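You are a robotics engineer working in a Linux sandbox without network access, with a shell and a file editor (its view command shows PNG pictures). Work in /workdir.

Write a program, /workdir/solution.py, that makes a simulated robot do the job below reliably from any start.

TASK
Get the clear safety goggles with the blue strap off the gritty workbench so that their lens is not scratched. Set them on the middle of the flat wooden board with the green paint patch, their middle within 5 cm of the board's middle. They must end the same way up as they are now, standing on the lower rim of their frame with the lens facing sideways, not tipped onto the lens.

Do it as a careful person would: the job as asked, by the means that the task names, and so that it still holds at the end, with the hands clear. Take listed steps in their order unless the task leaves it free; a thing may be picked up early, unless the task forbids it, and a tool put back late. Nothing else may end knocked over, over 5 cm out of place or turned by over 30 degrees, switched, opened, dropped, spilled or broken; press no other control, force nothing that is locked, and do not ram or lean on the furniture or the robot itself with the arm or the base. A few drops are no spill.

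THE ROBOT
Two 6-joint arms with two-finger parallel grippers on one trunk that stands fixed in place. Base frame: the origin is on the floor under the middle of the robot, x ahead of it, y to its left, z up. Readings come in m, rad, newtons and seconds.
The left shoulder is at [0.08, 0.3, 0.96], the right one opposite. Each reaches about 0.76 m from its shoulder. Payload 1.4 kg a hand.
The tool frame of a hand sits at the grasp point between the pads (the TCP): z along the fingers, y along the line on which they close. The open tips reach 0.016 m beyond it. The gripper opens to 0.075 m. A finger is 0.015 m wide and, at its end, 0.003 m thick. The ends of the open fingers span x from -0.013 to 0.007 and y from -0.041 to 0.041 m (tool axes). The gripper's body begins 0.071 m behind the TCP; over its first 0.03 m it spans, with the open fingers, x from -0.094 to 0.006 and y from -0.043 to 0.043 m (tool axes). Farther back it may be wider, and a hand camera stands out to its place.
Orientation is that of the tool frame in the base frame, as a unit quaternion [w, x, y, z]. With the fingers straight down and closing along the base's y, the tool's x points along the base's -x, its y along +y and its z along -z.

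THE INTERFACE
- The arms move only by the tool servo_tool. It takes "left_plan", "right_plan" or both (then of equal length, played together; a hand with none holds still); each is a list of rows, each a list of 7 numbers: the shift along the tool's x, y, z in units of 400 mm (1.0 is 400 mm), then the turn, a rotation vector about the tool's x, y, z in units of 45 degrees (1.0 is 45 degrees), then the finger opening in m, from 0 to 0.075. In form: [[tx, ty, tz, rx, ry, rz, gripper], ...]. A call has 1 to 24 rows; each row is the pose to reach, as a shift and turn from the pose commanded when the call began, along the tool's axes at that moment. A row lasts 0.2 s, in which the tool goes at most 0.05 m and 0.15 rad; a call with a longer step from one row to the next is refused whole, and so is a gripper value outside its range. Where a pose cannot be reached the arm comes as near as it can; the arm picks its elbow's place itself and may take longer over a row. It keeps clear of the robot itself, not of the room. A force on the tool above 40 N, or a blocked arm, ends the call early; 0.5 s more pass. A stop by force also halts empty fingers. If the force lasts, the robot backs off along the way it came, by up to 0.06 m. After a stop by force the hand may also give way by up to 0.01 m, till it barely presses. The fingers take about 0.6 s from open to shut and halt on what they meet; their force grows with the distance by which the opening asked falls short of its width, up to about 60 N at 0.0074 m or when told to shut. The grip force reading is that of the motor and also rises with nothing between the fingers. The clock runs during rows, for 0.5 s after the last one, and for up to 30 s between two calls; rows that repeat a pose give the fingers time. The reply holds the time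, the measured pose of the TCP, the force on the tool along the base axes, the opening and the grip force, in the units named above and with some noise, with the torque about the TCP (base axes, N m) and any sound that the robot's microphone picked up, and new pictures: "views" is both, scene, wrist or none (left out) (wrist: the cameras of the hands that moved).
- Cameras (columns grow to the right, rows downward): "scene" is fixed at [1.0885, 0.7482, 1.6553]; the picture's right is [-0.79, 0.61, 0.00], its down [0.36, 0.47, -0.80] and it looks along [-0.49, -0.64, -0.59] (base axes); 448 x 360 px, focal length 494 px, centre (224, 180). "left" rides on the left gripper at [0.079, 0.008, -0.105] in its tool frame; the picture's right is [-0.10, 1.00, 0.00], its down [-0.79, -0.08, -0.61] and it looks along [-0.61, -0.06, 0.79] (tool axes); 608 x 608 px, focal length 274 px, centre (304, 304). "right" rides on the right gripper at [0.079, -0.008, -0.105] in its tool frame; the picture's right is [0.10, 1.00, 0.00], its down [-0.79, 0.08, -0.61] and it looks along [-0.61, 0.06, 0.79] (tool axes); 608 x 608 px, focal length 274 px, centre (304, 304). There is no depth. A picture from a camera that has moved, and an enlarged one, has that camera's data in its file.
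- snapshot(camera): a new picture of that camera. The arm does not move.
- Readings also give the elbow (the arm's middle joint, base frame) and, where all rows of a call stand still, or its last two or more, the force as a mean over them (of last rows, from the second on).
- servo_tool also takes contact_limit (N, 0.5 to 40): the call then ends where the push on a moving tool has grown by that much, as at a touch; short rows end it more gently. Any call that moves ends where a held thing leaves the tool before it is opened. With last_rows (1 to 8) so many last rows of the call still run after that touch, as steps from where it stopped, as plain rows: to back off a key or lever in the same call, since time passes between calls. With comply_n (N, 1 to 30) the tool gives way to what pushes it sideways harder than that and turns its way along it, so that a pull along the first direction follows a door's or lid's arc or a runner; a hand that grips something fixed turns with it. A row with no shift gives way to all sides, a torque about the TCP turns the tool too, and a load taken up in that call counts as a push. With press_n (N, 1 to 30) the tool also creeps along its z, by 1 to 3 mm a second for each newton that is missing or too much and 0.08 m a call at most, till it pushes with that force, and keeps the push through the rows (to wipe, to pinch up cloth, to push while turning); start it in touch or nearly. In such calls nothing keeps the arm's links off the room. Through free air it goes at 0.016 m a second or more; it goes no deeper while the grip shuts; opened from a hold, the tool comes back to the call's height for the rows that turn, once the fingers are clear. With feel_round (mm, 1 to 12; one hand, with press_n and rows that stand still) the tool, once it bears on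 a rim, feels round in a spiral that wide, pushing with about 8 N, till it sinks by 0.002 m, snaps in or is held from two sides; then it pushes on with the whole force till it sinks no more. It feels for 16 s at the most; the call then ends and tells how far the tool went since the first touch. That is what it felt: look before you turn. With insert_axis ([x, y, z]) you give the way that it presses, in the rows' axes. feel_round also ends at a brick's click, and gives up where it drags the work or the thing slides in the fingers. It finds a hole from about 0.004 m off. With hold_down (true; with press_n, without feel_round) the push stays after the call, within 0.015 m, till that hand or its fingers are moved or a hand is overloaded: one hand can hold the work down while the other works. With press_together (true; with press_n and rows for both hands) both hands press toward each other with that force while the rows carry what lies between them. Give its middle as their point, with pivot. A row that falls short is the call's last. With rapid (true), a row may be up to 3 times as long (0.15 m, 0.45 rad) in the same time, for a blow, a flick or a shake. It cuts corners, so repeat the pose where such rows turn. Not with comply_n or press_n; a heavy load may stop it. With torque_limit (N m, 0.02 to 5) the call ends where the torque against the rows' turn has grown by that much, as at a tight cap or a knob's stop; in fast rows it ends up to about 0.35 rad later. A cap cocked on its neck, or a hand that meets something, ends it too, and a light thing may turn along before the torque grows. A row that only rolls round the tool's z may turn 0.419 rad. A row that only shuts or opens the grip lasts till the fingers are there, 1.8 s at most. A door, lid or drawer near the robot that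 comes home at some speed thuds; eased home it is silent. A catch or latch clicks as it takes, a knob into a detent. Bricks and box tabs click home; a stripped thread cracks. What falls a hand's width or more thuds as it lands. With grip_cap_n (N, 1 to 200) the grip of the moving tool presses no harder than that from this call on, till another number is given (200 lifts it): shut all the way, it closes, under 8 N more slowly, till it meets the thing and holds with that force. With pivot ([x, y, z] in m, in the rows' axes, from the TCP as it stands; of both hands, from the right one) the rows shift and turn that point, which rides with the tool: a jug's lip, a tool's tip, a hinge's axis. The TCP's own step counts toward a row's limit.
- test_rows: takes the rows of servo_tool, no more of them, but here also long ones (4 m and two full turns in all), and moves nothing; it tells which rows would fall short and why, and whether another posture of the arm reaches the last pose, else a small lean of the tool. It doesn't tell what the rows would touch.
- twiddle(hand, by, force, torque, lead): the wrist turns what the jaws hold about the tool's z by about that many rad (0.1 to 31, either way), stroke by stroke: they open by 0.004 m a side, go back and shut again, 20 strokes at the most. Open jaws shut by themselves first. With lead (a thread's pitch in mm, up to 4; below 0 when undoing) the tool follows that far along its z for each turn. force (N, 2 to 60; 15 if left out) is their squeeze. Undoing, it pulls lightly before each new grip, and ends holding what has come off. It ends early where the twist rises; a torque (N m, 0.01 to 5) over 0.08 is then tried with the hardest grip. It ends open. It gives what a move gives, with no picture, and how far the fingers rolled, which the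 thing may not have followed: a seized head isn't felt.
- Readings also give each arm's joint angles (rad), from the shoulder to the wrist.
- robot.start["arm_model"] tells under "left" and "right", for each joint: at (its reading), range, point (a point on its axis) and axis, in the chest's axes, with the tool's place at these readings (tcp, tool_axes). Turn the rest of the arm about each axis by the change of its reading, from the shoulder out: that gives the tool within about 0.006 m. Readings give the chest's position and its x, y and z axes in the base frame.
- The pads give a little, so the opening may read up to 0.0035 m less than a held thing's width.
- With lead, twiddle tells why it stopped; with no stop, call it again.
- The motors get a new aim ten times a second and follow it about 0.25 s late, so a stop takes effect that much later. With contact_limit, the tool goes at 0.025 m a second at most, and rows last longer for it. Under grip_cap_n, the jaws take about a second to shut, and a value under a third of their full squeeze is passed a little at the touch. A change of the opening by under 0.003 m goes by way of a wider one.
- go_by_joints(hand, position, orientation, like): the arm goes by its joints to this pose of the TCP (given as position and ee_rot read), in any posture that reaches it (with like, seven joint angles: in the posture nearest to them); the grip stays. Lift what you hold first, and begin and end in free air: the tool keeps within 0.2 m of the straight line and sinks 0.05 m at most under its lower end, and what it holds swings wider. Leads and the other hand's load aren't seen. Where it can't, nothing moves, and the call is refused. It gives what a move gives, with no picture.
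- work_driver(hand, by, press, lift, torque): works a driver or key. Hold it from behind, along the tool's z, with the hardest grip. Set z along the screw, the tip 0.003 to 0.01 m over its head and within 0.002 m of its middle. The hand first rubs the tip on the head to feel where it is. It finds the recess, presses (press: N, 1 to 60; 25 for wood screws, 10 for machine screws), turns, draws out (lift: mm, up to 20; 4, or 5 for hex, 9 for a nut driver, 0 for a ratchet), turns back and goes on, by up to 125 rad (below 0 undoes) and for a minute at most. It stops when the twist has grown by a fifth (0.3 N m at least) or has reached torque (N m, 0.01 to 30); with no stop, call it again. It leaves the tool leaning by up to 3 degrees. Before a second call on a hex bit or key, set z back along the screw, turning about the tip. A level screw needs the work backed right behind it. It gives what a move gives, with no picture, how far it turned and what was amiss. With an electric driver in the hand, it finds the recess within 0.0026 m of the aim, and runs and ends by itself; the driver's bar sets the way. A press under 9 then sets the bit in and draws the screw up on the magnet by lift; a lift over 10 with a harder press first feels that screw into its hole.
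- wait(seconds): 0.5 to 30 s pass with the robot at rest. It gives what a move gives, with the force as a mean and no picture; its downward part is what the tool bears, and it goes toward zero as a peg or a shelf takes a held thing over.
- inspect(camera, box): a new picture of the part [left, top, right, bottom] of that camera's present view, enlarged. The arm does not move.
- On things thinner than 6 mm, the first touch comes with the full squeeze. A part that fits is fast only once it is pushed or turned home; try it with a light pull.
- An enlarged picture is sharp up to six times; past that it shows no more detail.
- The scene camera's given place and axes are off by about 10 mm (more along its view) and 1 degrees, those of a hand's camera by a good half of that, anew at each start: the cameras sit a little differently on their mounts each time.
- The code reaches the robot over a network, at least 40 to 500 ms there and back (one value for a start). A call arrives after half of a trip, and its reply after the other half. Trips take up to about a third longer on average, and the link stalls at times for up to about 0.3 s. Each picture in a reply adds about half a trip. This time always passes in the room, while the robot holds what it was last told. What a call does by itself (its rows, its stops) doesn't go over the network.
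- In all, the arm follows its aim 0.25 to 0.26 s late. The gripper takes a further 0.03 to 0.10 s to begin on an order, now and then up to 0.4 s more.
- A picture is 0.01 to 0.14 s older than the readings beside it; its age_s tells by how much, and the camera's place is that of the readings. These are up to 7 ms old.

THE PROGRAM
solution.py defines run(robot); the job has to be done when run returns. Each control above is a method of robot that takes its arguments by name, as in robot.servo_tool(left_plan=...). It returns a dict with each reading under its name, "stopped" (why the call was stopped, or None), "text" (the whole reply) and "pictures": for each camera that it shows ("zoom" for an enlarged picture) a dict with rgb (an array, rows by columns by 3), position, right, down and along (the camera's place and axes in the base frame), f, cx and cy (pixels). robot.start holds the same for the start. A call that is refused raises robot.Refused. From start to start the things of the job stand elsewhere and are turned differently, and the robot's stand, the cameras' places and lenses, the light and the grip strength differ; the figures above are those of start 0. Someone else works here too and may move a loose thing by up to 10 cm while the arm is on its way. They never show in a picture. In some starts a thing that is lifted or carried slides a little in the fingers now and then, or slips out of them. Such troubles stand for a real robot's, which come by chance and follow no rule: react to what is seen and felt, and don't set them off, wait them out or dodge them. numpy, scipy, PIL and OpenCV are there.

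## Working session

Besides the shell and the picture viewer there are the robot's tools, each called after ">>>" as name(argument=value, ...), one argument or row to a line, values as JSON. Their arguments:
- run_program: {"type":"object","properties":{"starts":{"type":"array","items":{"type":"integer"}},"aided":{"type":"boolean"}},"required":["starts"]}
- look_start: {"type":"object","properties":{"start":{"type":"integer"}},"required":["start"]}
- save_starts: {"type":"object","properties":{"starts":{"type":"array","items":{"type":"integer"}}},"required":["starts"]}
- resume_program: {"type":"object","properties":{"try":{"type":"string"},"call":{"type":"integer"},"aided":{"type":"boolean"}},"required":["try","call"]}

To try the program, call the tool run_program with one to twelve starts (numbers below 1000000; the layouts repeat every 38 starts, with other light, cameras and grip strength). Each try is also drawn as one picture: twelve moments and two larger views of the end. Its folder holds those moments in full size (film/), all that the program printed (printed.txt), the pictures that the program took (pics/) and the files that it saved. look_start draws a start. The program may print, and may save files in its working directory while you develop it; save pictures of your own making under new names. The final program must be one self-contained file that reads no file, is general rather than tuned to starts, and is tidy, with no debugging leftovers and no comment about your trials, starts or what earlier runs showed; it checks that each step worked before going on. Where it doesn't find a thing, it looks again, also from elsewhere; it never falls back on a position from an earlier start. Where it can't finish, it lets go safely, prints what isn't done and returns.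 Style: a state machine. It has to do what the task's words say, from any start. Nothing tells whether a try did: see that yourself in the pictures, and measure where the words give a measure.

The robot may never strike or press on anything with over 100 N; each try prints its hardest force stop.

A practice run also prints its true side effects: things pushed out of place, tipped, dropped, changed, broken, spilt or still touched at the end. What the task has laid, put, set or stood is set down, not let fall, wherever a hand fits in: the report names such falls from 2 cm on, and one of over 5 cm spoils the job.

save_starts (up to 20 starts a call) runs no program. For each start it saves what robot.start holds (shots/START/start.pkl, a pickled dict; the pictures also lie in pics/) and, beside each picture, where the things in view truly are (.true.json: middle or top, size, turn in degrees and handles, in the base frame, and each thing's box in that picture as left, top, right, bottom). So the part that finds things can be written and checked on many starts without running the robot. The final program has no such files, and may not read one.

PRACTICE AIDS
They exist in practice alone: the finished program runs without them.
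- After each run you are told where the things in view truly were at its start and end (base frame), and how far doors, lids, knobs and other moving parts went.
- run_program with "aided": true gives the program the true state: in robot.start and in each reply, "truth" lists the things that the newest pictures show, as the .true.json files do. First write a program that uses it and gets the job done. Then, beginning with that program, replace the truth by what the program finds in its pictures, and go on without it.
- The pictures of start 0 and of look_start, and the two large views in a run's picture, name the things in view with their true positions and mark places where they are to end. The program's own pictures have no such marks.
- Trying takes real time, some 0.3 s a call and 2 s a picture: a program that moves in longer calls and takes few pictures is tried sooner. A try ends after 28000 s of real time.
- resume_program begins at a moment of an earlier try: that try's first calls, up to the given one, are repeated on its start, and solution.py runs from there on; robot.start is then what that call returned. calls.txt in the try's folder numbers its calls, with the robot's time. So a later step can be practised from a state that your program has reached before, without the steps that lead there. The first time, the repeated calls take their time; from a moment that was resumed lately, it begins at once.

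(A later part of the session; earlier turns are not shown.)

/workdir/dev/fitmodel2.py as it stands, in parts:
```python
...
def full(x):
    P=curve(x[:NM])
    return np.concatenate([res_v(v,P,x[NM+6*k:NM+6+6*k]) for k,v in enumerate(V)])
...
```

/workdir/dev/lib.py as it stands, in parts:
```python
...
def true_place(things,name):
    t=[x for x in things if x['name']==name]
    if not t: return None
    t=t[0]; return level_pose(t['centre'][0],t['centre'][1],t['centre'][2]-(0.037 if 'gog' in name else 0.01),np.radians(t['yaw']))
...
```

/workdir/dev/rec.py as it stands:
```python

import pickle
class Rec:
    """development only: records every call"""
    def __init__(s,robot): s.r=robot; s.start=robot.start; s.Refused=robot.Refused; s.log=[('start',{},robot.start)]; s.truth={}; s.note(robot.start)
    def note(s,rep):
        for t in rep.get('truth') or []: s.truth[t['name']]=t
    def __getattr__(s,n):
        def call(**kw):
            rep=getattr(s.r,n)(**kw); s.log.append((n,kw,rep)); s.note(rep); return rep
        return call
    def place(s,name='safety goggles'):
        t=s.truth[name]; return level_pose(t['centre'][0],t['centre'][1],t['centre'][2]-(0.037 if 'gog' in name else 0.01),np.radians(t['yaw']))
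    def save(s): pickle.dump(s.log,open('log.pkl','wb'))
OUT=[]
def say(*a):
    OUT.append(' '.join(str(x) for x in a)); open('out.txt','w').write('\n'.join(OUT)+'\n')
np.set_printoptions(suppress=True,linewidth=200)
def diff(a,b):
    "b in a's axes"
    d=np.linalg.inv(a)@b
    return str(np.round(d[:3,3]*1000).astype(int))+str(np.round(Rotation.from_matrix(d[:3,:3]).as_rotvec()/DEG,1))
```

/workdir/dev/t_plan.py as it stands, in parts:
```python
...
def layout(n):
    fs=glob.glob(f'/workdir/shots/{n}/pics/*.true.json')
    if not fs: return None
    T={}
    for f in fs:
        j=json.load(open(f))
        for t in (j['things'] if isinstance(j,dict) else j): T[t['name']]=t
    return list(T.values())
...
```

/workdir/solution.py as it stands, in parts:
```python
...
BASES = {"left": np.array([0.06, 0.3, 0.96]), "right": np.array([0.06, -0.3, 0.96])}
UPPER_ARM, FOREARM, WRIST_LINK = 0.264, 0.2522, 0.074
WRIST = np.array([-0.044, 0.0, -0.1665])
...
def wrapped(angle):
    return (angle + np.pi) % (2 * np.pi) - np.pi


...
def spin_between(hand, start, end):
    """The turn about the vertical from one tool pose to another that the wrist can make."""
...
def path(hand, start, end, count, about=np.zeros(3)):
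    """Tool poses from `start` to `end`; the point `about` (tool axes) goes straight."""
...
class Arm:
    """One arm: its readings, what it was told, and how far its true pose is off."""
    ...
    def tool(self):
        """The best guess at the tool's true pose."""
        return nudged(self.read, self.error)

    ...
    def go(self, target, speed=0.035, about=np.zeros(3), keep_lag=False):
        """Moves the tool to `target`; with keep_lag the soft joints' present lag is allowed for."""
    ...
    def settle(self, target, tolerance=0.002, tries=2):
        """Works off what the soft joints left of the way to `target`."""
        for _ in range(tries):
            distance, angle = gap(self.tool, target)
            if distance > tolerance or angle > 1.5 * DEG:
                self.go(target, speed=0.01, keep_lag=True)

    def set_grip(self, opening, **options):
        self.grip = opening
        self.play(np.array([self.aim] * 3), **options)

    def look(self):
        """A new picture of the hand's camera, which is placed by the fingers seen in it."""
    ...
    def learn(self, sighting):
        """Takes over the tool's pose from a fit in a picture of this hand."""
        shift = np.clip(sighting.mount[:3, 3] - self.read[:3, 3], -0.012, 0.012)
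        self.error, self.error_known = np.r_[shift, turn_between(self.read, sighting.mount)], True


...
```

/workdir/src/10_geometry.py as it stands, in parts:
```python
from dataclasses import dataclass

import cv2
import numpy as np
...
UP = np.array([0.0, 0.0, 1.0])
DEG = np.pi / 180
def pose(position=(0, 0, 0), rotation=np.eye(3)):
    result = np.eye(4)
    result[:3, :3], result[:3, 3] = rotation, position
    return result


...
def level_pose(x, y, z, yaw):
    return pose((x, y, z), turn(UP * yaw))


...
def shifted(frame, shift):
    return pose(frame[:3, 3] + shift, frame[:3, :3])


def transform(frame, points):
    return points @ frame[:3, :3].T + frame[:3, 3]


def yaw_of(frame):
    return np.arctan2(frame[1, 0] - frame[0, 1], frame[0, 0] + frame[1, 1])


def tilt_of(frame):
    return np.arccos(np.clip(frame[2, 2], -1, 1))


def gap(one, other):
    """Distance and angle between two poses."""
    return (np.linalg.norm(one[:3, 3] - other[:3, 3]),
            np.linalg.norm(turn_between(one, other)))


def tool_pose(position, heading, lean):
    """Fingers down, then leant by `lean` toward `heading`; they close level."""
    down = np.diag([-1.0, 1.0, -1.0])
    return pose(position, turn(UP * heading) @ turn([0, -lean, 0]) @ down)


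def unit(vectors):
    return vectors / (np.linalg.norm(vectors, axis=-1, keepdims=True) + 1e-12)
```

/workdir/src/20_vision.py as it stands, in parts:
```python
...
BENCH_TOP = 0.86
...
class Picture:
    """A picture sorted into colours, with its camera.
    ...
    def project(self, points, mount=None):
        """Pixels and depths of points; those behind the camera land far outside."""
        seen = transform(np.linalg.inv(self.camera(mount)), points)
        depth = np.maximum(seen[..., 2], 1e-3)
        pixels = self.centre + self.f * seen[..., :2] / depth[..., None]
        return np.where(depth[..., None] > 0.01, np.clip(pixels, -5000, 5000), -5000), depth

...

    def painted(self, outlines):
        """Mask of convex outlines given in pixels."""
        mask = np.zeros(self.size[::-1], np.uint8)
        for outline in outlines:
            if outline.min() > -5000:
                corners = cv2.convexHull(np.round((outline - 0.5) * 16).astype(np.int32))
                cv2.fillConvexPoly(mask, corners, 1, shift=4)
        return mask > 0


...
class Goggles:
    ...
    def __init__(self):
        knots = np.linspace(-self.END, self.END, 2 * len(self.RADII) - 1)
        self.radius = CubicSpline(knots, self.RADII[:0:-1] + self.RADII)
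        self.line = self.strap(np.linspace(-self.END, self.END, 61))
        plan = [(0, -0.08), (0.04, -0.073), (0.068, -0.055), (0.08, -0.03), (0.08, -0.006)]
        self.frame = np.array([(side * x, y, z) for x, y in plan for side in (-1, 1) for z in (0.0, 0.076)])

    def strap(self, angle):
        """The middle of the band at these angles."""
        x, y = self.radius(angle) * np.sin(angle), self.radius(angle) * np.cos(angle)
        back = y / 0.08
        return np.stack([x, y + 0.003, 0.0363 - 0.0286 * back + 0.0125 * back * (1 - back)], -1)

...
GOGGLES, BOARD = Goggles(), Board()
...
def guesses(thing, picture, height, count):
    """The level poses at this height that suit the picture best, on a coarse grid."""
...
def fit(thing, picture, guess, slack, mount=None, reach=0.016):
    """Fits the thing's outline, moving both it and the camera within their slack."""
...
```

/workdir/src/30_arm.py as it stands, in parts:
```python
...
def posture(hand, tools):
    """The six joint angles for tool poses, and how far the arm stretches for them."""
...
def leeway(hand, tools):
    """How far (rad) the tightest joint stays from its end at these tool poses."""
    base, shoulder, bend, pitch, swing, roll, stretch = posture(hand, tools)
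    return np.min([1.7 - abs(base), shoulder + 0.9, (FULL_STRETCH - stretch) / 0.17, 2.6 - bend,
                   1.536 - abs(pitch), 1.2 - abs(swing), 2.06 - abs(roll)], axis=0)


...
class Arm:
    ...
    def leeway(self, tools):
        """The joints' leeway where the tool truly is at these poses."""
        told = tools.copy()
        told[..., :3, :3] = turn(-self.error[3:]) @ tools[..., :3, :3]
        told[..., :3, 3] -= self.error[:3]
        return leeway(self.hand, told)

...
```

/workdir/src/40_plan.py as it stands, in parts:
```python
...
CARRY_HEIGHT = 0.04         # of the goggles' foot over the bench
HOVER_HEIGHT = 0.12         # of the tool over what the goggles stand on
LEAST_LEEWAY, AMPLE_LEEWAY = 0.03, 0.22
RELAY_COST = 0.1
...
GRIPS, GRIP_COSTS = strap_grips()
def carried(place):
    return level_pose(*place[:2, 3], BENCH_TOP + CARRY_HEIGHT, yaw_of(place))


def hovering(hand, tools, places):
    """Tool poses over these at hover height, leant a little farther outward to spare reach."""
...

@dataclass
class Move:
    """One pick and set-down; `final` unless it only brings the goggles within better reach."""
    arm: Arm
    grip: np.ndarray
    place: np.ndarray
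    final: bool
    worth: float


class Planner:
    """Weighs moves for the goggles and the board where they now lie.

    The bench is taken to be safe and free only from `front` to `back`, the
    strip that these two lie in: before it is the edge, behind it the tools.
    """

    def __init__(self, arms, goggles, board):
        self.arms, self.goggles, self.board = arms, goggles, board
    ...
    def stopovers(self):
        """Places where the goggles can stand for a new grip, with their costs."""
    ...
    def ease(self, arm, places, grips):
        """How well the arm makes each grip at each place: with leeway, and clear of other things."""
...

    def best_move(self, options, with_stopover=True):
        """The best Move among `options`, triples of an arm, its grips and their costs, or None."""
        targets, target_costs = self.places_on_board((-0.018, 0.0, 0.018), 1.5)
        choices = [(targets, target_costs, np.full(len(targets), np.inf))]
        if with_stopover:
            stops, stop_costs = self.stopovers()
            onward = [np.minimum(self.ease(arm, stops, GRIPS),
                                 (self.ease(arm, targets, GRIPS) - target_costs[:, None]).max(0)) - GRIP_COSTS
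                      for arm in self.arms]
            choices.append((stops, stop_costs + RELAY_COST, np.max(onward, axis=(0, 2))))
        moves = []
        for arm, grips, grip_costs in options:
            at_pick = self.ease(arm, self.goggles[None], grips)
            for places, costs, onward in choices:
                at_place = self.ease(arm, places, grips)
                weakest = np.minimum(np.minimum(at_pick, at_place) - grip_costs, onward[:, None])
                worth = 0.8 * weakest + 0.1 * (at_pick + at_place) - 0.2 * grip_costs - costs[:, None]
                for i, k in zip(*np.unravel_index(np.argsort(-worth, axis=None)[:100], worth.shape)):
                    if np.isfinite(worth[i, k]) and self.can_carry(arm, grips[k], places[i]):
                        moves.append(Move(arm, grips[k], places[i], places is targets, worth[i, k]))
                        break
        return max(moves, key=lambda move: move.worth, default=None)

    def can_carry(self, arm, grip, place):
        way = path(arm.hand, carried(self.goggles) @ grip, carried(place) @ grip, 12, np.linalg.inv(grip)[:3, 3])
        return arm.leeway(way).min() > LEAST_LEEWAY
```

```bash
cd /workdir; cat > dev/t.py <<'E'
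exec(open('/workdir/dev/t_plan.py').read().split("if __name__")[0])
import itertools
S=[]
for n in range(38):
    th=layout(n)
    if th:
        s=pickle.load(open(f'shots/{n}/start.pkl','rb')); g=true_place(th,'safety goggles'); b=true_place(th,'old painted board')
        S.append((n,np.array(s['pictures']['scene']['position']),transform(g,GOGGLES.line[::6]),transform(b,BOARD.face[::3])))
def body(h,T):
    q=posture(h,T); o=np.array([np.cos(q[0]),np.sin(q[0]),0]); B=BASES[h]+0.02*o
    E=B+UPPER_ARM*(np.sin(q[1])*o+np.cos(q[1])*UP); W2=E+FOREARM*(np.sin(q[1]+q[2])*o+np.cos(q[1]+q[2])*UP); W=transform(T,WRIST); P=transform(T,np.array([-0.03,0,-0.03]))
    return np.concatenate([np.linspace(a,b,8) for a,b in ((B,E),(E,W2),(W2,W),(W,P))])
def occl(pts,eye,tg):
    d=unit(tg-eye); v=pts[None]-eye; t=(v*d[:,None]).sum(-1); return (np.linalg.norm(v-t[...,None]*d[:,None],axis=-1).min(1)<0.05).mean()
def cover(T,tg,sd):
    cam=T@pose((0.079,0.008*sd,-0.105),Rotation.from_matrix(np.c_[[-0.1*sd,1,0],[-0.79,-0.08*sd,-0.61],[-0.61,-0.06*sd,0.79]]).as_matrix())
    s=transform(np.linalg.inv(cam),tg); u=274*s[:,:2]/s[:,2:]
    return ((s[:,2]>0)&(abs(u)<295).all(1)&((u[:,1]<-20)|((abs(u[:,0])>130)&(u[:,1]<130)))).mean()
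res=[]
for x,y,z,h,l in itertools.product((0.18,0.22,0.26,0.3,0.35),(0.15,0.25,0.35,0.42,0.5),(1.02,1.06,1.12),(0,0.25,0.5),(0.3,0.5,0.7,0.85)):
    R=tool_pose((x,-y,z),h,l); L=tool_pose((x,y,z),-h,l); lw=leeway('right',R)
    if lw<0.12: continue
    pts=np.r_[body('right',R),body('left',L)]
    oc=np.array([max(occl(pts,e,g),occl(pts,e,b)) for n,e,g,b in S])
    cg=np.mean([max(cover(R,g,-1),cover(L,g,1))>0.85 for n,e,g,b in S]); cb=np.mean([max(cover(R,b,-1),cover(L,b,1))>0.85 for n,e,g,b in S])
    res.append(((oc>0.15).sum(),round(oc.mean(),3),round(cg,2),round(cb,2),round(float(lw),2),(x,y,z,h,l)))
for r in sorted(res,key=lambda r:r[0]-8*(r[2]+r[3]))[:25]: print(*r)
E
python3 dev/t.py
```

```text
0 0.002 1.0 1.0 0.2 (0.18, 0.15, 1.02, 0, 0.85)
0 0.002 1.0 1.0 0.21 (0.18, 0.15, 1.02, 0.25, 0.85)
0 0.0 1.0 0.97 0.24 (0.22, 0.42, 1.02, 0.25, 0.85)
0 0.0 1.0 0.97 0.19 (0.22, 0.5, 1.02, 0.25, 0.85)
0 0.0 1.0 0.97 0.23 (0.3, 0.5, 1.02, 0.5, 0.85)
1 0.007 1.0 1.0 0.26 (0.18, 0.15, 1.06, 0.25, 0.85)
1 0.005 1.0 1.0 0.13 (0.18, 0.15, 1.06, 0.5, 0.85)
1 0.012 1.0 1.0 0.36 (0.22, 0.15, 1.02, 0, 0.85)
1 0.012 1.0 1.0 0.17 (0.22, 0.15, 1.06, 0.5, 0.85)
1 0.016 1.0 1.0 0.22 (0.26, 0.15, 1.02, 0.5, 0.85)
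1 0.008 1.0 1.0 0.23 (0.26, 0.42, 1.02, 0.5, 0.85)
0 0.0 0.94 0.91 0.17 (0.18, 0.42, 1.02, 0, 0.85)
0 0.0 0.91 0.94 0.2 (0.22, 0.5, 1.02, 0.25, 0.7)
1 0.007 0.97 1.0 0.21 (0.22, 0.15, 1.02, 0.25, 0.85)
1 0.013 0.97 1.0 0.28 (0.26, 0.15, 1.02, 0.25, 0.85)
1 0.008 1.0 0.97 0.43 (0.26, 0.42, 1.02, 0.25, 0.85)
1 0.011 0.94 1.0 0.25 (0.22, 0.42, 1.02, 0.25, 0.7)
1 0.01 0.91 1.0 0.28 (0.18, 0.15, 1.02, 0.25, 0.7)
1 0.007 0.94 0.97 0.18 (0.18, 0.15, 1.02, 0.5, 0.7)
1 0.012 0.94 0.97 0.25 (0.22, 0.15, 1.02, 0.5, 0.7)
0 0.0 0.88 0.88 0.33 (0.26, 0.5, 1.02, 0.25, 0.7)
2 0.025 1.0 1.0 0.24 (0.18, 0.15, 1.06, 0.25, 0.7)
2 0.02 1.0 1.0 0.24 (0.18, 0.15, 1.06, 0.5, 0.7)
2 0.054 1.0 1.0 0.16 (0.18, 0.15, 1.12, 0.5, 0.7)
2 0.027 1.0 1.0 0.25 (0.18, 0.15, 1.12, 0.5, 0.85)
```

```bash
cd /workdir; cat > src/00_head.py <<'E'
"""Stands the safety goggles on the middle of the painted board.

The goggles are only ever held by their strap, kept upright and carried just
clear of the bench, so nothing touches the lens. The fixed camera finds goggles
and board; from then on the hand's camera guides every step, since the arms
are soft and their readings are off by some degrees. Where no single arm
reaches from the goggles to the board, they are stood down once on the way and
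taken up by the other arm.
"""

E
python3 - <<'E'
s=open('src/10_geometry.py').read()
s=s.replace("from dataclasses import dataclass\n","from dataclasses import dataclass\nfrom enum import Enum, auto\n")
open('src/10_geometry.py','w').write(s)

s=open('src/20_vision.py').read()
s=s.replace('''    def painted(self, outlines):''','''    def ignore(self, goggles):
        """Treats what lies behind the goggles of this sighting as hidden."""
        frame = self.painted([self.project(transform(goggles.place, GOGGLES.frame), goggles.mount)[0]])
        self.dark = np.maximum(np.maximum(self.dark, frame), cv2.dilate(self.blue, np.ones((5, 5), np.uint8)))

    def painted(self, outlines):''')
old=s[s.index("        plan = [(0, -0.08)"):s.index("    def strap(self, angle):")]
s=s.replace(old,'''        half = [(0, -0.042, 0.074), (0, -0.079, 0.076), (0.04, -0.073, 0.074), (0.066, -0.056, 0.068),
                (0.082, -0.04, 0.04), (0.056, -0.022, 0.069), (0.077, -0.006, 0.05), (0.075, -0.008, 0.018),
                (0.052, -0.025, 0.0), (0.045, -0.067, 0.0), (0.073, -0.048, 0.012), (0, -0.079, 0.02)]
        self.frame = np.r_[half, np.multiply(half, (-1, 1, 1))]

''')
s=s.rstrip('\n')+'''


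def search(thing, picture, slack, height=BENCH_TOP):
    """Sightings of the thing anywhere on the bench, the best first."""
    found = [fit(thing, picture, guess, slack) for guess in guesses(thing, picture, height, 4)]
    return sorted(found, key=lambda sighting: -sighting.match)


def find_again(thing, picture, expected, slack):
    """The thing where it is expected or, if it has been moved, not far from there; else None."""
    found = [fit(thing, picture, expected, slack, reach=0.025)]
    if found[0].match < SURE:
        found += [sighting for sighting in search(thing, picture, slack, expected[2, 3])
                  if gap(sighting.place, expected)[0] < 0.15]
    best = max(found, key=lambda sighting: sighting.match)
    return best if best.match > LIKELY else None

'''
s=s.replace('''@dataclass
class Sighting:''','''SURE, LIKELY = 0.8, 0.55
STANDING = np.array([0.02, 0.02, 0.001, 0.5 * DEG, 0.5 * DEG, 8 * DEG])
LOOSE = np.array([0.015, 0.015, 0.01, 6 * DEG, 6 * DEG, 8 * DEG])


@dataclass
class Sighting:''')
open('src/20_vision.py','w').write(s)
E
cat > src/50_job.py <<'E'

# ---------------------------------------------------------------------------
# The job
# ---------------------------------------------------------------------------

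SIDES = {"left": 1, "right": -1}
PARKED = {hand: tool_pose((0.24, 0.43 * side, 1.04), -0.2 * side, 0.7) for hand, side in SIDES.items()}
LOOKOUTS = [(hand, tool_pose((x, y * side, z), -heading * side, 0.55))
            for x, y, z, heading in ((0.3, 0.2, 1.11, 0.2), (0.32, 0.4, 1.08, 0.2), (0.28, 0.05, 1.09, 0.3))
            for hand, side in (("right", -1), ("left", 1))]
APPROACH_OPENING, RELEASE_OPENING = 0.042, 0.034
STRAP_WIDTHS = (0.0015, 0.012)      # openings that mean the strap is between the fingers
NEAR_MIDDLE, UPRIGHT = 0.035, 12 * DEG
MOST_STEPS = 150


class State(Enum):
    SURVEY = auto()
    PLAN = auto()
    APPROACH = auto()
    DESCEND = auto()
    GRIP = auto()
    LIFT = auto()
    CARRY = auto()
    LOWER = auto()
    RELEASE = auto()
    CHECK = auto()
    RECOVER = auto()
    DONE = auto()
    FAILED = auto()


class Job:
    """The state machine: each state is the method of its name and returns the next state."""

    def __init__(self, robot):
        self.robot = robot
        self.arms = {hand: Arm(robot, hand) for hand in SIDES}
        self.goggles = self.board = self.move = None
        self.held = None                    # the goggles' pose in tool axes while they are gripped
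        self.board_seen = False
        self.shunned = np.zeros(len(GRIPS))  # extra cost of grips that have failed
        self.trouble = "the tries ran out"

    @property
    def arm(self):
        return self.move.arm

    def run(self):
        state = State.SURVEY
        for _ in range(MOST_STEPS):
            try:
                state = getattr(self, state.name.lower())()
            except (Stopped, self.robot.Refused) as reason:
                print(f"{state.name} was cut short: {reason}")
                state = State.RECOVER
            if state in (State.DONE, State.FAILED):
                break
        self.finish(state is State.DONE)

    def fail(self, trouble):
        self.trouble = trouble
        return State.FAILED

    # Seeing

    def scene_picture(self, around=None):
        """A picture of the fixed camera, or an enlarged one around a place on the bench."""
        if around is None:
            shot = self.robot.snapshot(camera="scene")["pictures"]["scene"]
        else:
            shot = self.robot.inspect(camera="scene", box=around)["pictures"]["zoom"]
        return Picture(shot, pose(shot["position"]), [0.008] * 3 + [0.7 * DEG] * 3)

    def views(self, thing):
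        """Ever more costly pictures in which to seek the thing."""
        scene = self.scene_picture()
        yield scene
        for sighting in search(thing, scene, STANDING)[:2]:
            pixel, depth = scene.project(sighting.place[:3, 3] + 0.02 * UP)
            half = 0.18 * scene.f / depth
            box = np.r_[np.clip(pixel - half, 0, scene.size - 40), np.clip(pixel + half, 40, scene.size)]
            yield self.scene_picture([int(edge) for edge in box])
        for hand, lookout in LOOKOUTS:
            self.arms[hand].go(lookout)
            picture = self.arms[hand].look()
            self.park(self.arms[hand])
            yield picture

    def locate(self, thing):
        """The thing's place, from the first picture that leaves no doubt or else the best one."""
        best = None
        for picture in self.views(thing):
            for sighting in search(thing, picture, STANDING)[:1]:
                if best is None or sighting.match > best.match:
                    best = sighting
            if best and best.match > SURE:
                break
        return best.place if best and best.match > LIKELY else None

    def observe(self):
        """Updates goggles, board and the hand's true pose from the hand's camera; tells if it worked."""
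        arm = self.arm
        picture = arm.look()
        expected = self.goggles if self.held is None else arm.tool @ self.held
        on_bench = self.held is None and BOARD.distance(self.board, expected[:3, 3]) > GOGGLES.REACH + 0.005
        if on_bench:
            expected = level_pose(*expected[:2, 3], BENCH_TOP, yaw_of(expected))
        goggles = find_again(GOGGLES, picture, expected, STANDING if on_bench else LOOSE)
        self.board_seen = False
        if goggles is None:
            return False
        if on_bench:
            arm.learn(goggles)
        else:
            picture.ignore(goggles)
            board = find_again(BOARD, picture, self.board, STANDING)
            if board:
                arm.learn(board)
                self.board = level_pose(*(arm.tool @ board.relative)[:2, 3], BENCH_TOP, yaw_of(board.place))
                self.board_seen = True
        self.goggles = arm.tool @ goggles.relative
        if self.held is not None:
            self.held = goggles.relative
        return True

    def holding(self):
        return self.held is not None and STRAP_WIDTHS[0] < self.arm.opening < STRAP_WIDTHS[1]

    def placed(self):
        offset = (self.goggles - self.board)[:3, 3]
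        return (np.linalg.norm(offset[:2]) < NEAR_MIDDLE and abs(offset[2] - BOARD.THICK) < 0.012
                and tilt_of(self.goggles) < UPRIGHT)

    # Moving

    def rise(self, arm):
        """Takes the hand straight up out of the way of everything on the bench."""
        if arm.tool[2, 3] < BENCH_TOP + HOVER_HEIGHT - 0.03:
            arm.go(shifted(arm.tool, 0.04 * UP), speed=0.015)
        if arm.tool[2, 3] < BENCH_TOP + BOARD.THICK + HOVER_HEIGHT - 0.01:
            arm.go(hovering(arm.hand, arm.tool, pose((BENCH_TOP + BOARD.THICK) * UP)), speed=0.025)

    def park(self, arm):
        if gap(arm.tool, PARKED[arm.hand])[0] > 0.04:
            self.rise(arm)
            arm.go(PARKED[arm.hand])

    def bring(self, place, speed):
        """Moves the held goggles to this pose, turning them about their middle."""
        self.arm.go(place @ np.linalg.inv(self.held), speed, about=self.held[:3, 3], keep_lag=True)

    def planner(self):
        return Planner(list(self.arms.values()), self.goggles, self.board)

    # States

    def survey(self):
        for arm in self.arms.values():
            self.park(arm)
        self.board = self.locate(BOARD)
        if self.board is None:
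            return self.fail("the painted board is nowhere to be seen")
        self.goggles = self.locate(GOGGLES)
        if self.goggles is None:
            return self.fail("the goggles are nowhere to be seen standing upright")
        if BOARD.distance(self.board, self.goggles[:3, 3]) < 0.05:
            self.goggles[2, 3] += BOARD.THICK
        self.move = None
        return State.PLAN

    def plan(self):
        self.move = self.planner().best_move([(arm, GRIPS, GRIP_COSTS + self.shunned) for arm in self.arms.values()])
        return State.APPROACH if self.move else self.fail("no arm can bring the goggles to the board")

    def approach(self):
        arm, grip = self.arm, self.move.grip
        for other in self.arms.values():
            if other is not arm:
                self.park(other)
        arm.grip = APPROACH_OPENING
        arm.go(hovering(arm.hand, self.goggles @ grip, self.goggles))
        if not self.observe():
            return State.SURVEY
        if not self.planner().still_good(self.move):
            return State.PLAN
        off = np.linalg.norm((self.goggles @ grip - arm.tool)[:2, 3])
        return State.APPROACH if off > 0.025 else State.DESCEND

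    def descend(self):
        arm, grip = self.arm, self.move.grip
        for height, speed in ((0.035, 0.02), (0.0, 0.01), (0.0, 0.005), (0.0, 0.005)):
            target = shifted(self.goggles @ grip, height * UP)
            arm.go(target, speed, keep_lag=True)
            if not height:
                arm.settle(target)
            expected = self.goggles
            if not self.observe() or gap(self.goggles, expected)[0] > 0.02:
                self.rise(arm)
                return State.APPROACH
            distance, angle = gap(arm.tool, self.goggles @ grip)
            if distance < 0.004 and angle < 4 * DEG:
                return State.GRIP
        return State.GRIP if distance < 0.007 and angle < 8 * DEG else self.shun_grip()

    def shun_grip(self):
        self.shunned += [0.1 * (gap(grip, self.move.grip)[0] < 0.02) for grip in GRIPS]
        return State.RECOVER

    def grip(self):
        self.held = np.linalg.inv(self.arm.tool) @ self.goggles
        self.arm.set_grip(0.0)
        return State.LIFT if self.holding() and self.observe() else self.shun_grip()

    def lift(self):
        self.bring(carried(self.goggles), speed=0.01)
        if not (self.holding() and self.observe()):
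            return State.RECOVER
        return State.CARRY

    def carry(self):
        arm = self.arm
        if self.goggles[2, 3] < BENCH_TOP + CARRY_HEIGHT - 0.01:
            return State.LIFT
        move = self.planner().adapted(self.move, np.linalg.inv(self.held))
        self.move = move
        start, end = carried(self.goggles) @ move.grip, carried(move.place) @ move.grip
        legs = int(max(gap(carried(self.goggles), carried(move.place))[0] / 0.12,
                       abs(spin_between(arm.hand, start, end)) / (60 * DEG))) + 1
        self.bring(path(arm.hand, start, end, legs, self.held[:3, 3])[0] @ self.held, speed=0.018)
        if not (self.holding() and self.observe()):
            return State.RECOVER
        distance, angle = gap(self.goggles, carried(self.move.destination(self.board)))
        return State.LOWER if distance < 0.02 and angle < 8 * DEG else State.CARRY

    def lower(self):
        for height, speed in ((0.01, 0.008), (-0.001, 0.004), (-0.001, 0.004), (-0.001, 0.004)):
            target = shifted(self.move.destination(self.board), height * UP)
            self.bring(target, speed)
            self.arm.settle(target @ np.linalg.inv(self.held), tries=1)
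            if not (self.holding() and self.observe()):
                return State.RECOVER
            miss = (self.goggles - self.move.destination(self.board))[:3, 3]
            if np.linalg.norm(miss[:2]) > 0.015:
                return State.LIFT
            if np.linalg.norm(miss[:2]) < 0.005 and miss[2] < 0.002 and tilt_of(self.goggles) < 3 * DEG:
                break
        return State.RELEASE

    def release(self):
        self.let_go()
        return State.CHECK

    def let_go(self):
        self.held = None
        self.arm.set_grip(RELEASE_OPENING)
        self.rise(self.arm)

    def check(self):
        if not self.observe():
            return State.SURVEY
        return State.DONE if self.board_seen and self.placed() else State.PLAN

    def recover(self):
        """After a slip or a stop: goes on if the strap is still held, else starts afresh."""
        if self.holding() and self.observe():
            return State.LIFT
        if self.move:
            self.stand_down()
        return State.SURVEY

    def stand_down(self):
        """Stands whatever is held on what lies under it and takes the hand away."""
        if self.holding():
            goggles = self.arm.tool @ self.held
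            over_board = BOARD.distance(self.board, goggles[:3, 3]) < 0.06
            self.bring(level_pose(*goggles[:2, 3], BENCH_TOP + BOARD.THICK * over_board, yaw_of(goggles)), 0.006)
        self.let_go()

    def finish(self, done):
        try:
            if self.held is not None:
                self.stand_down()
            for arm in self.arms.values():
                self.park(arm)
        except (Stopped, self.robot.Refused) as reason:
            print(f"The hands could not be taken clear: {reason}")
        print("Done: the goggles stand on the middle of the board." if done else
              f"Not done: the goggles are not known to stand on the middle of the board, as {self.trouble}.")


def run(robot):
    Job(robot).run()
E
python3 - <<'E'
s=open('/workdir/src/40_plan.py').read()
old=s[s.index('@dataclass\nclass Move'):s.index('class Planner')]
s=s.replace(old,'''@dataclass
class Move:
    """One pick and set-down; `final` unless it only brings the goggles within better reach."""
    arm: Arm
    grip: np.ndarray
    place: np.ndarray
    board: np.ndarray       # where the board lay when the place was chosen
    final: bool
    worth: float

    def destination(self, board):
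        """The place, taken along with the board where that has since been seen elsewhere."""
        seen = level_pose(*board[:3, 3], yaw_of(self.board) + wrapped(2 * (yaw_of(board) - yaw_of(self.board))) / 2)
        return seen @ np.linalg.inv(self.board) @ self.place


''')
s=s.replace("places[i], places is targets, worth[i, k]","places[i], self.board, places is targets, worth[i, k]")
s=s.replace('''    def can_carry(self''','''    def worth_now(self, move, grip):
        """The ease of the move's weaker end with this grip, as things now lie."""
        place = move.destination(self.board)
        return self.ease(move.arm, np.array([self.goggles, place]), grip[None])[:, 0]

    def still_good(self, move):
        return self.worth_now(move, move.grip).min() > min(move.worth, 0.1) - 0.03

    def adapted(self, move, grip):
        """The move for the grip that the hand truly has: as it was if that will do, else the best one."""
        kept = replace(move, grip=grip)
        if self.worth_now(move, grip)[1] > min(move.worth, 0.1) - 0.03:
            return kept
        return self.best_move([(move.arm, grip[None], np.zeros(1))], holding=True) or kept

    def can_carry(self''')
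s=s.replace("def best_move(self, options, with_stopover=True):","def best_move(self, options, holding=False):")
old=s[s.index("        choices = [(targets"):s.index("        moves = []")]
s=s.replace(old,'''        stops, stop_costs = self.stopovers()
        from_stops = [np.minimum(self.ease(arm, stops, GRIPS),
                                 (self.ease(arm, targets, GRIPS) - target_costs[:, None]).max(0)) - GRIP_COSTS
                      for arm in self.arms]
        choices = [(targets, target_costs, np.full(len(targets), np.inf)),
                   (stops, stop_costs + RELAY_COST, np.max(from_stops, axis=(0, 2)))]
''')
s=s.replace("            at_pick = self.ease(arm, self.goggles[None], grips)\n","            at_pick = AMPLE_LEEWAY if holding else self.ease(arm, self.goggles[None], grips)\n")
open('/workdir/src/40_plan.py','w').write(s)
s=open('/workdir/src/10_geometry.py').read()
s=s.replace("from dataclasses import dataclass\n","from dataclasses import dataclass, replace\n")
open('/workdir/src/10_geometry.py','w').write(s)
E
cat > dev/trace.py <<'E'

# development only
import time as _time
def _ginfo(G):
    a=np.arctan2(G[0,3],G[1,3]-0.003); lean=np.arccos(-G[2,2]); h=-G[:3,0]; t=np.array([np.cos(a),-np.sin(a),0])
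    return f"a{a/DEG:.0f}{'to' if (h@t)*a>0 else 'aw'} l{lean/DEG:.0f}"
def _e(a,b,mod=360):
    return f"{np.round((a[:3,3]-b[:3,3])*1000).astype(int)} {(np.degrees(yaw_of(a)-yaw_of(b))+mod/2)%mod-mod/2:.0f}d"
_fa=find_again; _SEEN=[]
def find_again(thing,picture,expected,slack):
    s=_fa(thing,picture,expected,slack); _SEEN.append(f"{thing.name[0]}{s.match:.2f}" if s else thing.name[0]+'-'); _FITS.append((len(_R.log)-1,thing.name,expected,slack,picture.mount,picture.on_mount,picture.slack,s and (s.place,s.mount,s.match))); return s
_FITS=[]; _R=None
def _wrap(name):
    f=getattr(Job,name)
    def g(self):
        t=_time.process_time(); n=len(self.robot.log); nxt='EXC'
        try:
            r=f(self); nxt=r.name; return r
        finally:
            R=self.robot; msg=f"{name:8s}>{nxt:8s} c{n}-{len(R.log)-1} {_time.process_time()-t:.0f}s {' '.join(_SEEN)}"; _SEEN.clear()
            if len(R.truth) and self.goggles is not None and self.board is not None and 'safety goggles' in R.truth and 'old painted board' in R.truth:
                g_,b_=R.place(),R.place('old painted board')
                msg+=f" | g{_e(self.goggles,g_)} t{tilt_of(self.goggles)/DEG:.0f}/{R.truth['safety goggles']['tilt']} z{(g_[2,3]-0.86)*1000:.0f} b{_e(self.board,b_,180)}"
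                if name in('lower','check'): msg+=f" rel{_e(np.linalg.inv(b_)@g_,np.eye(4),180)}"
            if self.move and name in('plan','carry'):
                m=self.move; rel=np.linalg.inv(m.board)@m.place
                msg+=f" | {m.arm.hand} {_ginfo(m.grip)} {'FIN' if m.final else 'via'} w{m.worth:.2f} {np.round(m.place[:3,3],2)} {_e(rel,np.eye(4),180) if m.place[2,3]>0.87 else ''}"
            if self.move and name in('approach','check'): msg+=f" err{np.round(self.arm.error[3:]/DEG,1)} fc{self.arm.finger_contrast:.2f}"
            say(msg)
    setattr(Job,name,g)
for _s in State:
    if _s not in (State.DONE,State.FAILED): _wrap(_s.name.lower())
def run(robot):
    global _R
    _R=robot=Rec(robot)
    try: Job(robot).run()
    finally: robot.save(); pickle.dump(_FITS,open('fits.pkl','wb'))
E
cat > mk.sh <<'E'
#!/bin/bash
cd /workdir
if [ "$1" = final ]; then cat src/[0-9]*.py > solution.py; else cat src/[0-9]*.py dev/rec.py dev/trace.py "$@" > solution.py; fi
python3 -m py_compile solution.py && python3 -c "exec(open('/workdir/solution.py').read())"
E
chmod +x mk.sh; ./mk.sh; python3 - <<'E'
exec(open('/workdir/dev/lib.py').read())
print([round(float(leeway(h,T)),2) for h,T in list(PARKED.items())+LOOKOUTS])
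E
```

```text
[0.29, 0.29, 0.23, 0.23, 0.28, 0.28, 0.27, 0.27]
```

>>> run_program(
  starts=[1,2,6,17],
  aided=true,
)

```text
start 1: the program ran to its end; ended at 76 s after 44 calls; force stops 0; side effects: none; picture: runs/008_start1/film.png
truly, at the start (base frame, m): safety goggles middle [0.441, -0.259, 0.897], turned -3.0 degrees; old painted board middle [0.393, 0.08, 0.87], turned -86.0 degrees; oilstone middle [0.602, 0.23, 0.876], turned -90.0 degrees; paring chisel middle [0.685, 0.21, 0.87], turned 84.0 degrees; pine block middle [0.605, -0.285, 0.895], turned -90.0 degrees; wedge carton middle [0.671, 0.443, 0.918], turned -111.0 degrees; nail middle [0.605, -0.23, 0.946], slid to 0.0 (shut 0.0, open 0.029); left screw thread middle [0.605, -0.005, 0.91], slid to -0.0075 (shut -0.008, open 0.0); left screw middle [0.605, -0.005, 0.917], turned to -1080.0 degrees (shut -1080.0, open 0.0); right screw middle [0.605, -0.085, 0.909], turned to 0.0 degrees (shut -1080.0, open 0.0); marked pine rail middle [0.765, 0.2, 0.88], turned -90.0 degrees; sanding block middle [0.695, -0.355, 0.875], turned -88.0 degrees; beech block with a brass plate middle [0.605, -0.045, 0.883], turned -90.0 degrees; centre punch middle [0.698, -0.215, 0.865], turned -66.0 degrees
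truly, at the end (base frame, m): safety goggles middle [0.396, 0.084, 0.917], turned 94.0 degrees; old painted board middle [0.395, 0.081, 0.87], turned -86.0 degrees; mortar lump middle [0.563, -0.465, 0.865], turned -40.0 degrees; mortar lump middle [0.582, -0.403, 0.864], turned -90.0 degrees; vice screw bar middle [0.228, -0.83, 0.906], turned to 0.0 degrees (shut 0.0, open 200.0); mortar lump middle [0.564, -0.636, 0.865], turned 10.0 degrees; pine block middle [0.605, -0.285, 0.895], turned -90.0 degrees; nail middle [0.605, -0.23, 0.946], slid to 0.0 (shut 0.0, open 0.029); oilstone middle [0.602, 0.23, 0.876], turned -90.0 degrees
truly, parts that move: nail slides from 0 (shut) to 29 (open) mm: 0 at the start, 0 to 0 on the way, 0 at the end; left screw thread slides from -8 (shut) to 0 (open) mm: -7.5 at the start, -7.5 to -7.5 on the way, -7.5 at the end; left screw turns from -1080 (shut) to 0 (open) degrees: -1080 at the start, -1080 to -1080 on the way, -1080 at the end; right screw turns from -1080 (shut) to 0 (open) degrees: 0 at the start, 0 to 0 on the way, 0 at the end; vice screw bar turns from 0 (shut) to 200 (open) degrees: 0 at the start, 0 to 0 on the way, 0 at the end
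Done: the goggles stand on the middle of the board.

start 2: the program ran to its end; ended at 184 s after 96 calls; force stops 0; side effects: none; picture: runs/008_start2/film.png
truly, at the start (base frame, m): safety goggles middle [0.484, -0.047, 0.897], turned -36.0 degrees; old painted board middle [0.45, 0.278, 0.87], turned -4.0 degrees; pine block middle [0.655, -0.285, 0.895], turned -90.0 degrees; right screw middle [0.655, -0.085, 0.909], turned to 0.0 degrees (shut -1080.0, open 0.0); oilstone middle [0.652, 0.23, 0.876], turned -90.0 degrees; beech block with a brass plate middle [0.655, -0.045, 0.883], turned -90.0 degrees; left screw thread middle [0.655, -0.005, 0.91], slid to -0.0075 (shut -0.008, open 0.0); left screw middle [0.655, -0.005, 0.917], turned to -1080.0 degrees (shut -1080.0, open 0.0); tool tub middle [0.384, 0.7, 0.902], turned -90.0 degrees; oil can middle [0.5, -0.32, 0.533], turned 70.0 degrees; brick middle [0.5, -0.08, 0.537], turned -86.0 degrees; chalked brick middle [0.73, -0.57, 0.9], turned -90.0 degrees; brick cutting tray middle [0.73, -0.57, 0.882], turned -90.0 degrees; paring chisel middle [0.735, 0.21, 0.87], turned 84.0 degrees; wedge carton middle [0.721, 0.443, 0.918], turned -111.0 degrees; steel flat bar middle [0.755, -0.045, 0.865], turned -90.0 degrees
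truly, at the end (base frame, m): safety goggles middle [0.457, 0.282, 0.917], turned -3.0 degrees; old painted board middle [0.453, 0.274, 0.87], turned -4.0 degrees; big screwdriver middle [0.355, 0.592, 0.896], turned -172.0 degrees; oak chisel middle [0.388, 0.666, 0.901], turned 21.0 degrees; orange pliers middle [0.411, 0.694, 0.899], turned -155.0 degrees; orange pliers handle middle [0.394, 0.694, 0.898], turned to 0.0 degrees (shut 0.0, open 28.0); tool tub middle [0.384, 0.7, 0.902], turned -90.0 degrees; rusty bolster middle [0.412, 0.726, 0.906], turned 178.0 degrees; bradawl middle [0.396, 0.715, 0.872], turned -171.0 degrees; mortise chisel middle [0.46, 0.7, 0.888], turned -162.0 degrees; grey bolster middle [0.5, 0.714, 0.914], turned -99.0 degrees; mortar lump middle [0.613, -0.465, 0.865], turned -40.0 degrees; vice screw bar middle [0.278, -0.83, 0.906], turned to 0.0 degrees (shut 0.0, open 200.0); vice jaw middle [0.353, -0.83, 0.93], slid to 0.0 (shut 0.0, open 0.08); mortar lump middle [0.632, -0.403, 0.864], turned -90.0 degrees; black screwdriver middle [0.421, 0.788, 0.913], turned -180.0 degrees
truly, parts that move: right screw turns from -1080 (shut) to 0 (open) degrees: 0 at the start, 0 to 0 on the way, 0 at the end; left screw thread slides from -8 (shut) to 0 (open) mm: -7.5 at the start, -7.5 to -7.5 on the way, -7.5 at the end; left screw turns from -1080 (shut) to 0 (open) degrees: -1080 at the start, -1080 to -1080 on the way, -1080 at the end; vice screw bar turns from 0 (shut) to 200 (open) degrees: 0 at the start, 0 to 0 on the way, 0 at the end; vice jaw slides from 0 (shut) to 80 (open) mm: 0 at the start, 0 to 0 on the way, 0 at the end; nail slides from 0 (shut) to 29 (open) mm: 0 at the start, 0 to 0 on the way, 0 at the end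; orange pliers handle turns from 0 (shut) to 28 (open) degrees: 0 at the start, 0 to 0 on the way, 0 at the end; long-nose pliers handle turns from 0 (shut) to 28 (open) degrees: -0 at the start, -0 to -0 on the way, -0 at the end
Done: the goggles stand on the middle of the board.

start 6: the program ran to its end; ended at 891 s after 691 calls; force stops 0; side effects: none; picture: runs/008_start6/film.png
truly, at the start (base frame, m): safety goggles middle [0.527, -0.265, 0.897], turned -49.0 degrees; old painted board middle [0.447, 0.228, 0.87], turned 10.0 degrees; big screwdriver middle [0.405, 0.592, 0.896], turned -172.0 degrees; wide chisel middle [0.435, 0.646, 0.882], turned 178.0 degrees; ash tool handle middle [0.313, 0.682, 0.896], turned -78.0 degrees; oak chisel middle [0.438, 0.666, 0.901], turned 21.0 degrees; mortar lump middle [0.682, -0.403, 0.864], turned -90.0 degrees; mortar lump middle [0.663, -0.465, 0.865], turned -40.0 degrees; pine block middle [0.705, -0.285, 0.895], turned -90.0 degrees; oilstone middle [0.702, 0.23, 0.876], turned -90.0 degrees; stubby screwdriver middle [0.341, 0.718, 0.886], turned 97.0 degrees; orange pliers middle [0.461, 0.694, 0.899], turned -155.0 degrees; tool tub middle [0.434, 0.7, 0.902], turned -90.0 degrees; mortise chisel middle [0.51, 0.7, 0.888], turned -162.0 degrees
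truly, at the end (base frame, m): safety goggles middle [0.534, -0.187, 0.897], turned -62.0 degrees; old painted board middle [0.447, 0.228, 0.87], turned 10.0 degrees; big screwdriver middle [0.405, 0.592, 0.896], turned -172.0 degrees; ash tool handle middle [0.313, 0.682, 0.896], turned -78.0 degrees; wide chisel middle [0.435, 0.646, 0.882], turned 178.0 degrees; stubby screwdriver middle [0.341, 0.718, 0.886], turned 97.0 degrees; oak chisel middle [0.438, 0.666, 0.901], turned 21.0 degrees; orange pliers middle [0.461, 0.694, 0.899], turned -155.0 degrees; tool tub middle [0.434, 0.7, 0.902], turned -90.0 degrees; beech tool handle middle [0.346, 0.779, 0.9], turned -8.0 degrees; rusty bolster middle [0.462, 0.726, 0.906], turned 178.0 degrees; weathered packer middle [0.35, 0.777, 0.874], turned 179.0 degrees; striped screwdriver middle [0.307, 0.807, 0.93], turned 175.0 degrees; mortise chisel middle [0.51, 0.7, 0.888], turned -162.0 degrees; red screwdriver middle [0.364, 0.799, 0.881], turned 173.0 degrees; grey bolster middle [0.55, 0.714, 0.914], turned -99.0 degrees
truly, parts that move: right screw turns from -1080 (shut) to 0 (open) degrees: 0 at the start, 0 to 0 on the way, 0 at the end; left screw turns from -1080 (shut) to 0 (open) degrees: -1080 at the start, -1080 to -1080 on the way, -1080 at the end; left screw thread slides from -8 (shut) to 0 (open) mm: -7.5 at the start, -7.5 to -7.5 on the way, -7.5 at the end; nail slides from 0 (shut) to 29 (open) mm: 0 at the start, 0 to 0 on the way, 0 at the end
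Not done: the goggles are not known to stand on the middle of the board, as the tries ran out.

start 17: the program ran to its end; ended at 617 s after 384 calls; force stops 0; side effects: none; picture: runs/008_start17/film.png
truly, at the start (base frame, m): safety goggles middle [0.478, -0.189, 0.897], turned 10.0 degrees; old painted board middle [0.481, 0.059, 0.87], turned 3.0 degrees; oilstone middle [0.652, 0.23, 0.876], turned -90.0 degrees; paring chisel middle [0.735, 0.21, 0.87], turned 84.0 degrees; pine block middle [0.655, -0.285, 0.895], turned -90.0 degrees; wedge carton middle [0.721, 0.443, 0.918], turned -111.0 degrees; left screw thread middle [0.655, -0.005, 0.91], slid to -0.0075 (shut -0.008, open 0.0); left screw middle [0.655, -0.005, 0.917], turned to -1080.0 degrees (shut -1080.0, open 0.0); right screw middle [0.655, -0.085, 0.909], turned to 0.0 degrees (shut -1080.0, open 0.0); marked pine rail middle [0.815, 0.2, 0.88], turned -90.0 degrees; beech block with a brass plate middle [0.655, -0.045, 0.883], turned -90.0 degrees; oil can middle [0.5, -0.32, 0.533], turned 70.0 degrees
truly, at the end (base frame, m): safety goggles middle [0.505, 0.083, 0.915], turned 138.0 degrees; old painted board middle [0.471, 0.059, 0.87], turned 3.0 degrees; tool tub middle [0.384, 0.7, 0.902], turned -90.0 degrees; grey bolster middle [0.5, 0.714, 0.914], turned -99.0 degrees; mortar lump middle [0.613, -0.465, 0.865], turned -40.0 degrees; mortar lump middle [0.632, -0.403, 0.864], turned -90.0 degrees
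truly, parts that move: left screw thread slides from -8 (shut) to 0 (open) mm: -7.5 at the start, -7.5 to -7.5 on the way, -7.5 at the end; left screw turns from -1080 (shut) to 0 (open) degrees: -1080 at the start, -1080 to -1080 on the way, -1080 at the end; right screw turns from -1080 (shut) to 0 (open) degrees: 0 at the start, 0 to 0 on the way, 0 at the end; nail slides from 0 (shut) to 29 (open) mm: 0 at the start, 0 to 0 on the way, 0 at the end; ultrasonic bath timer knob turns from 0 (shut) to 270 (open) degrees: 0 at the start, 0 to 0 on the way, 0 at the end; vice screw bar turns from 0 (shut) to 200 (open) degrees: 0 at the start, 0 to 0 on the way, 0 at the end; vice jaw slides from 0 (shut) to 80 (open) mm: 0 at the start, 0 to 0 on the way, 0 at the end
Not done: the goggles are not known to stand on the middle of the board, as the tries ran out.
```

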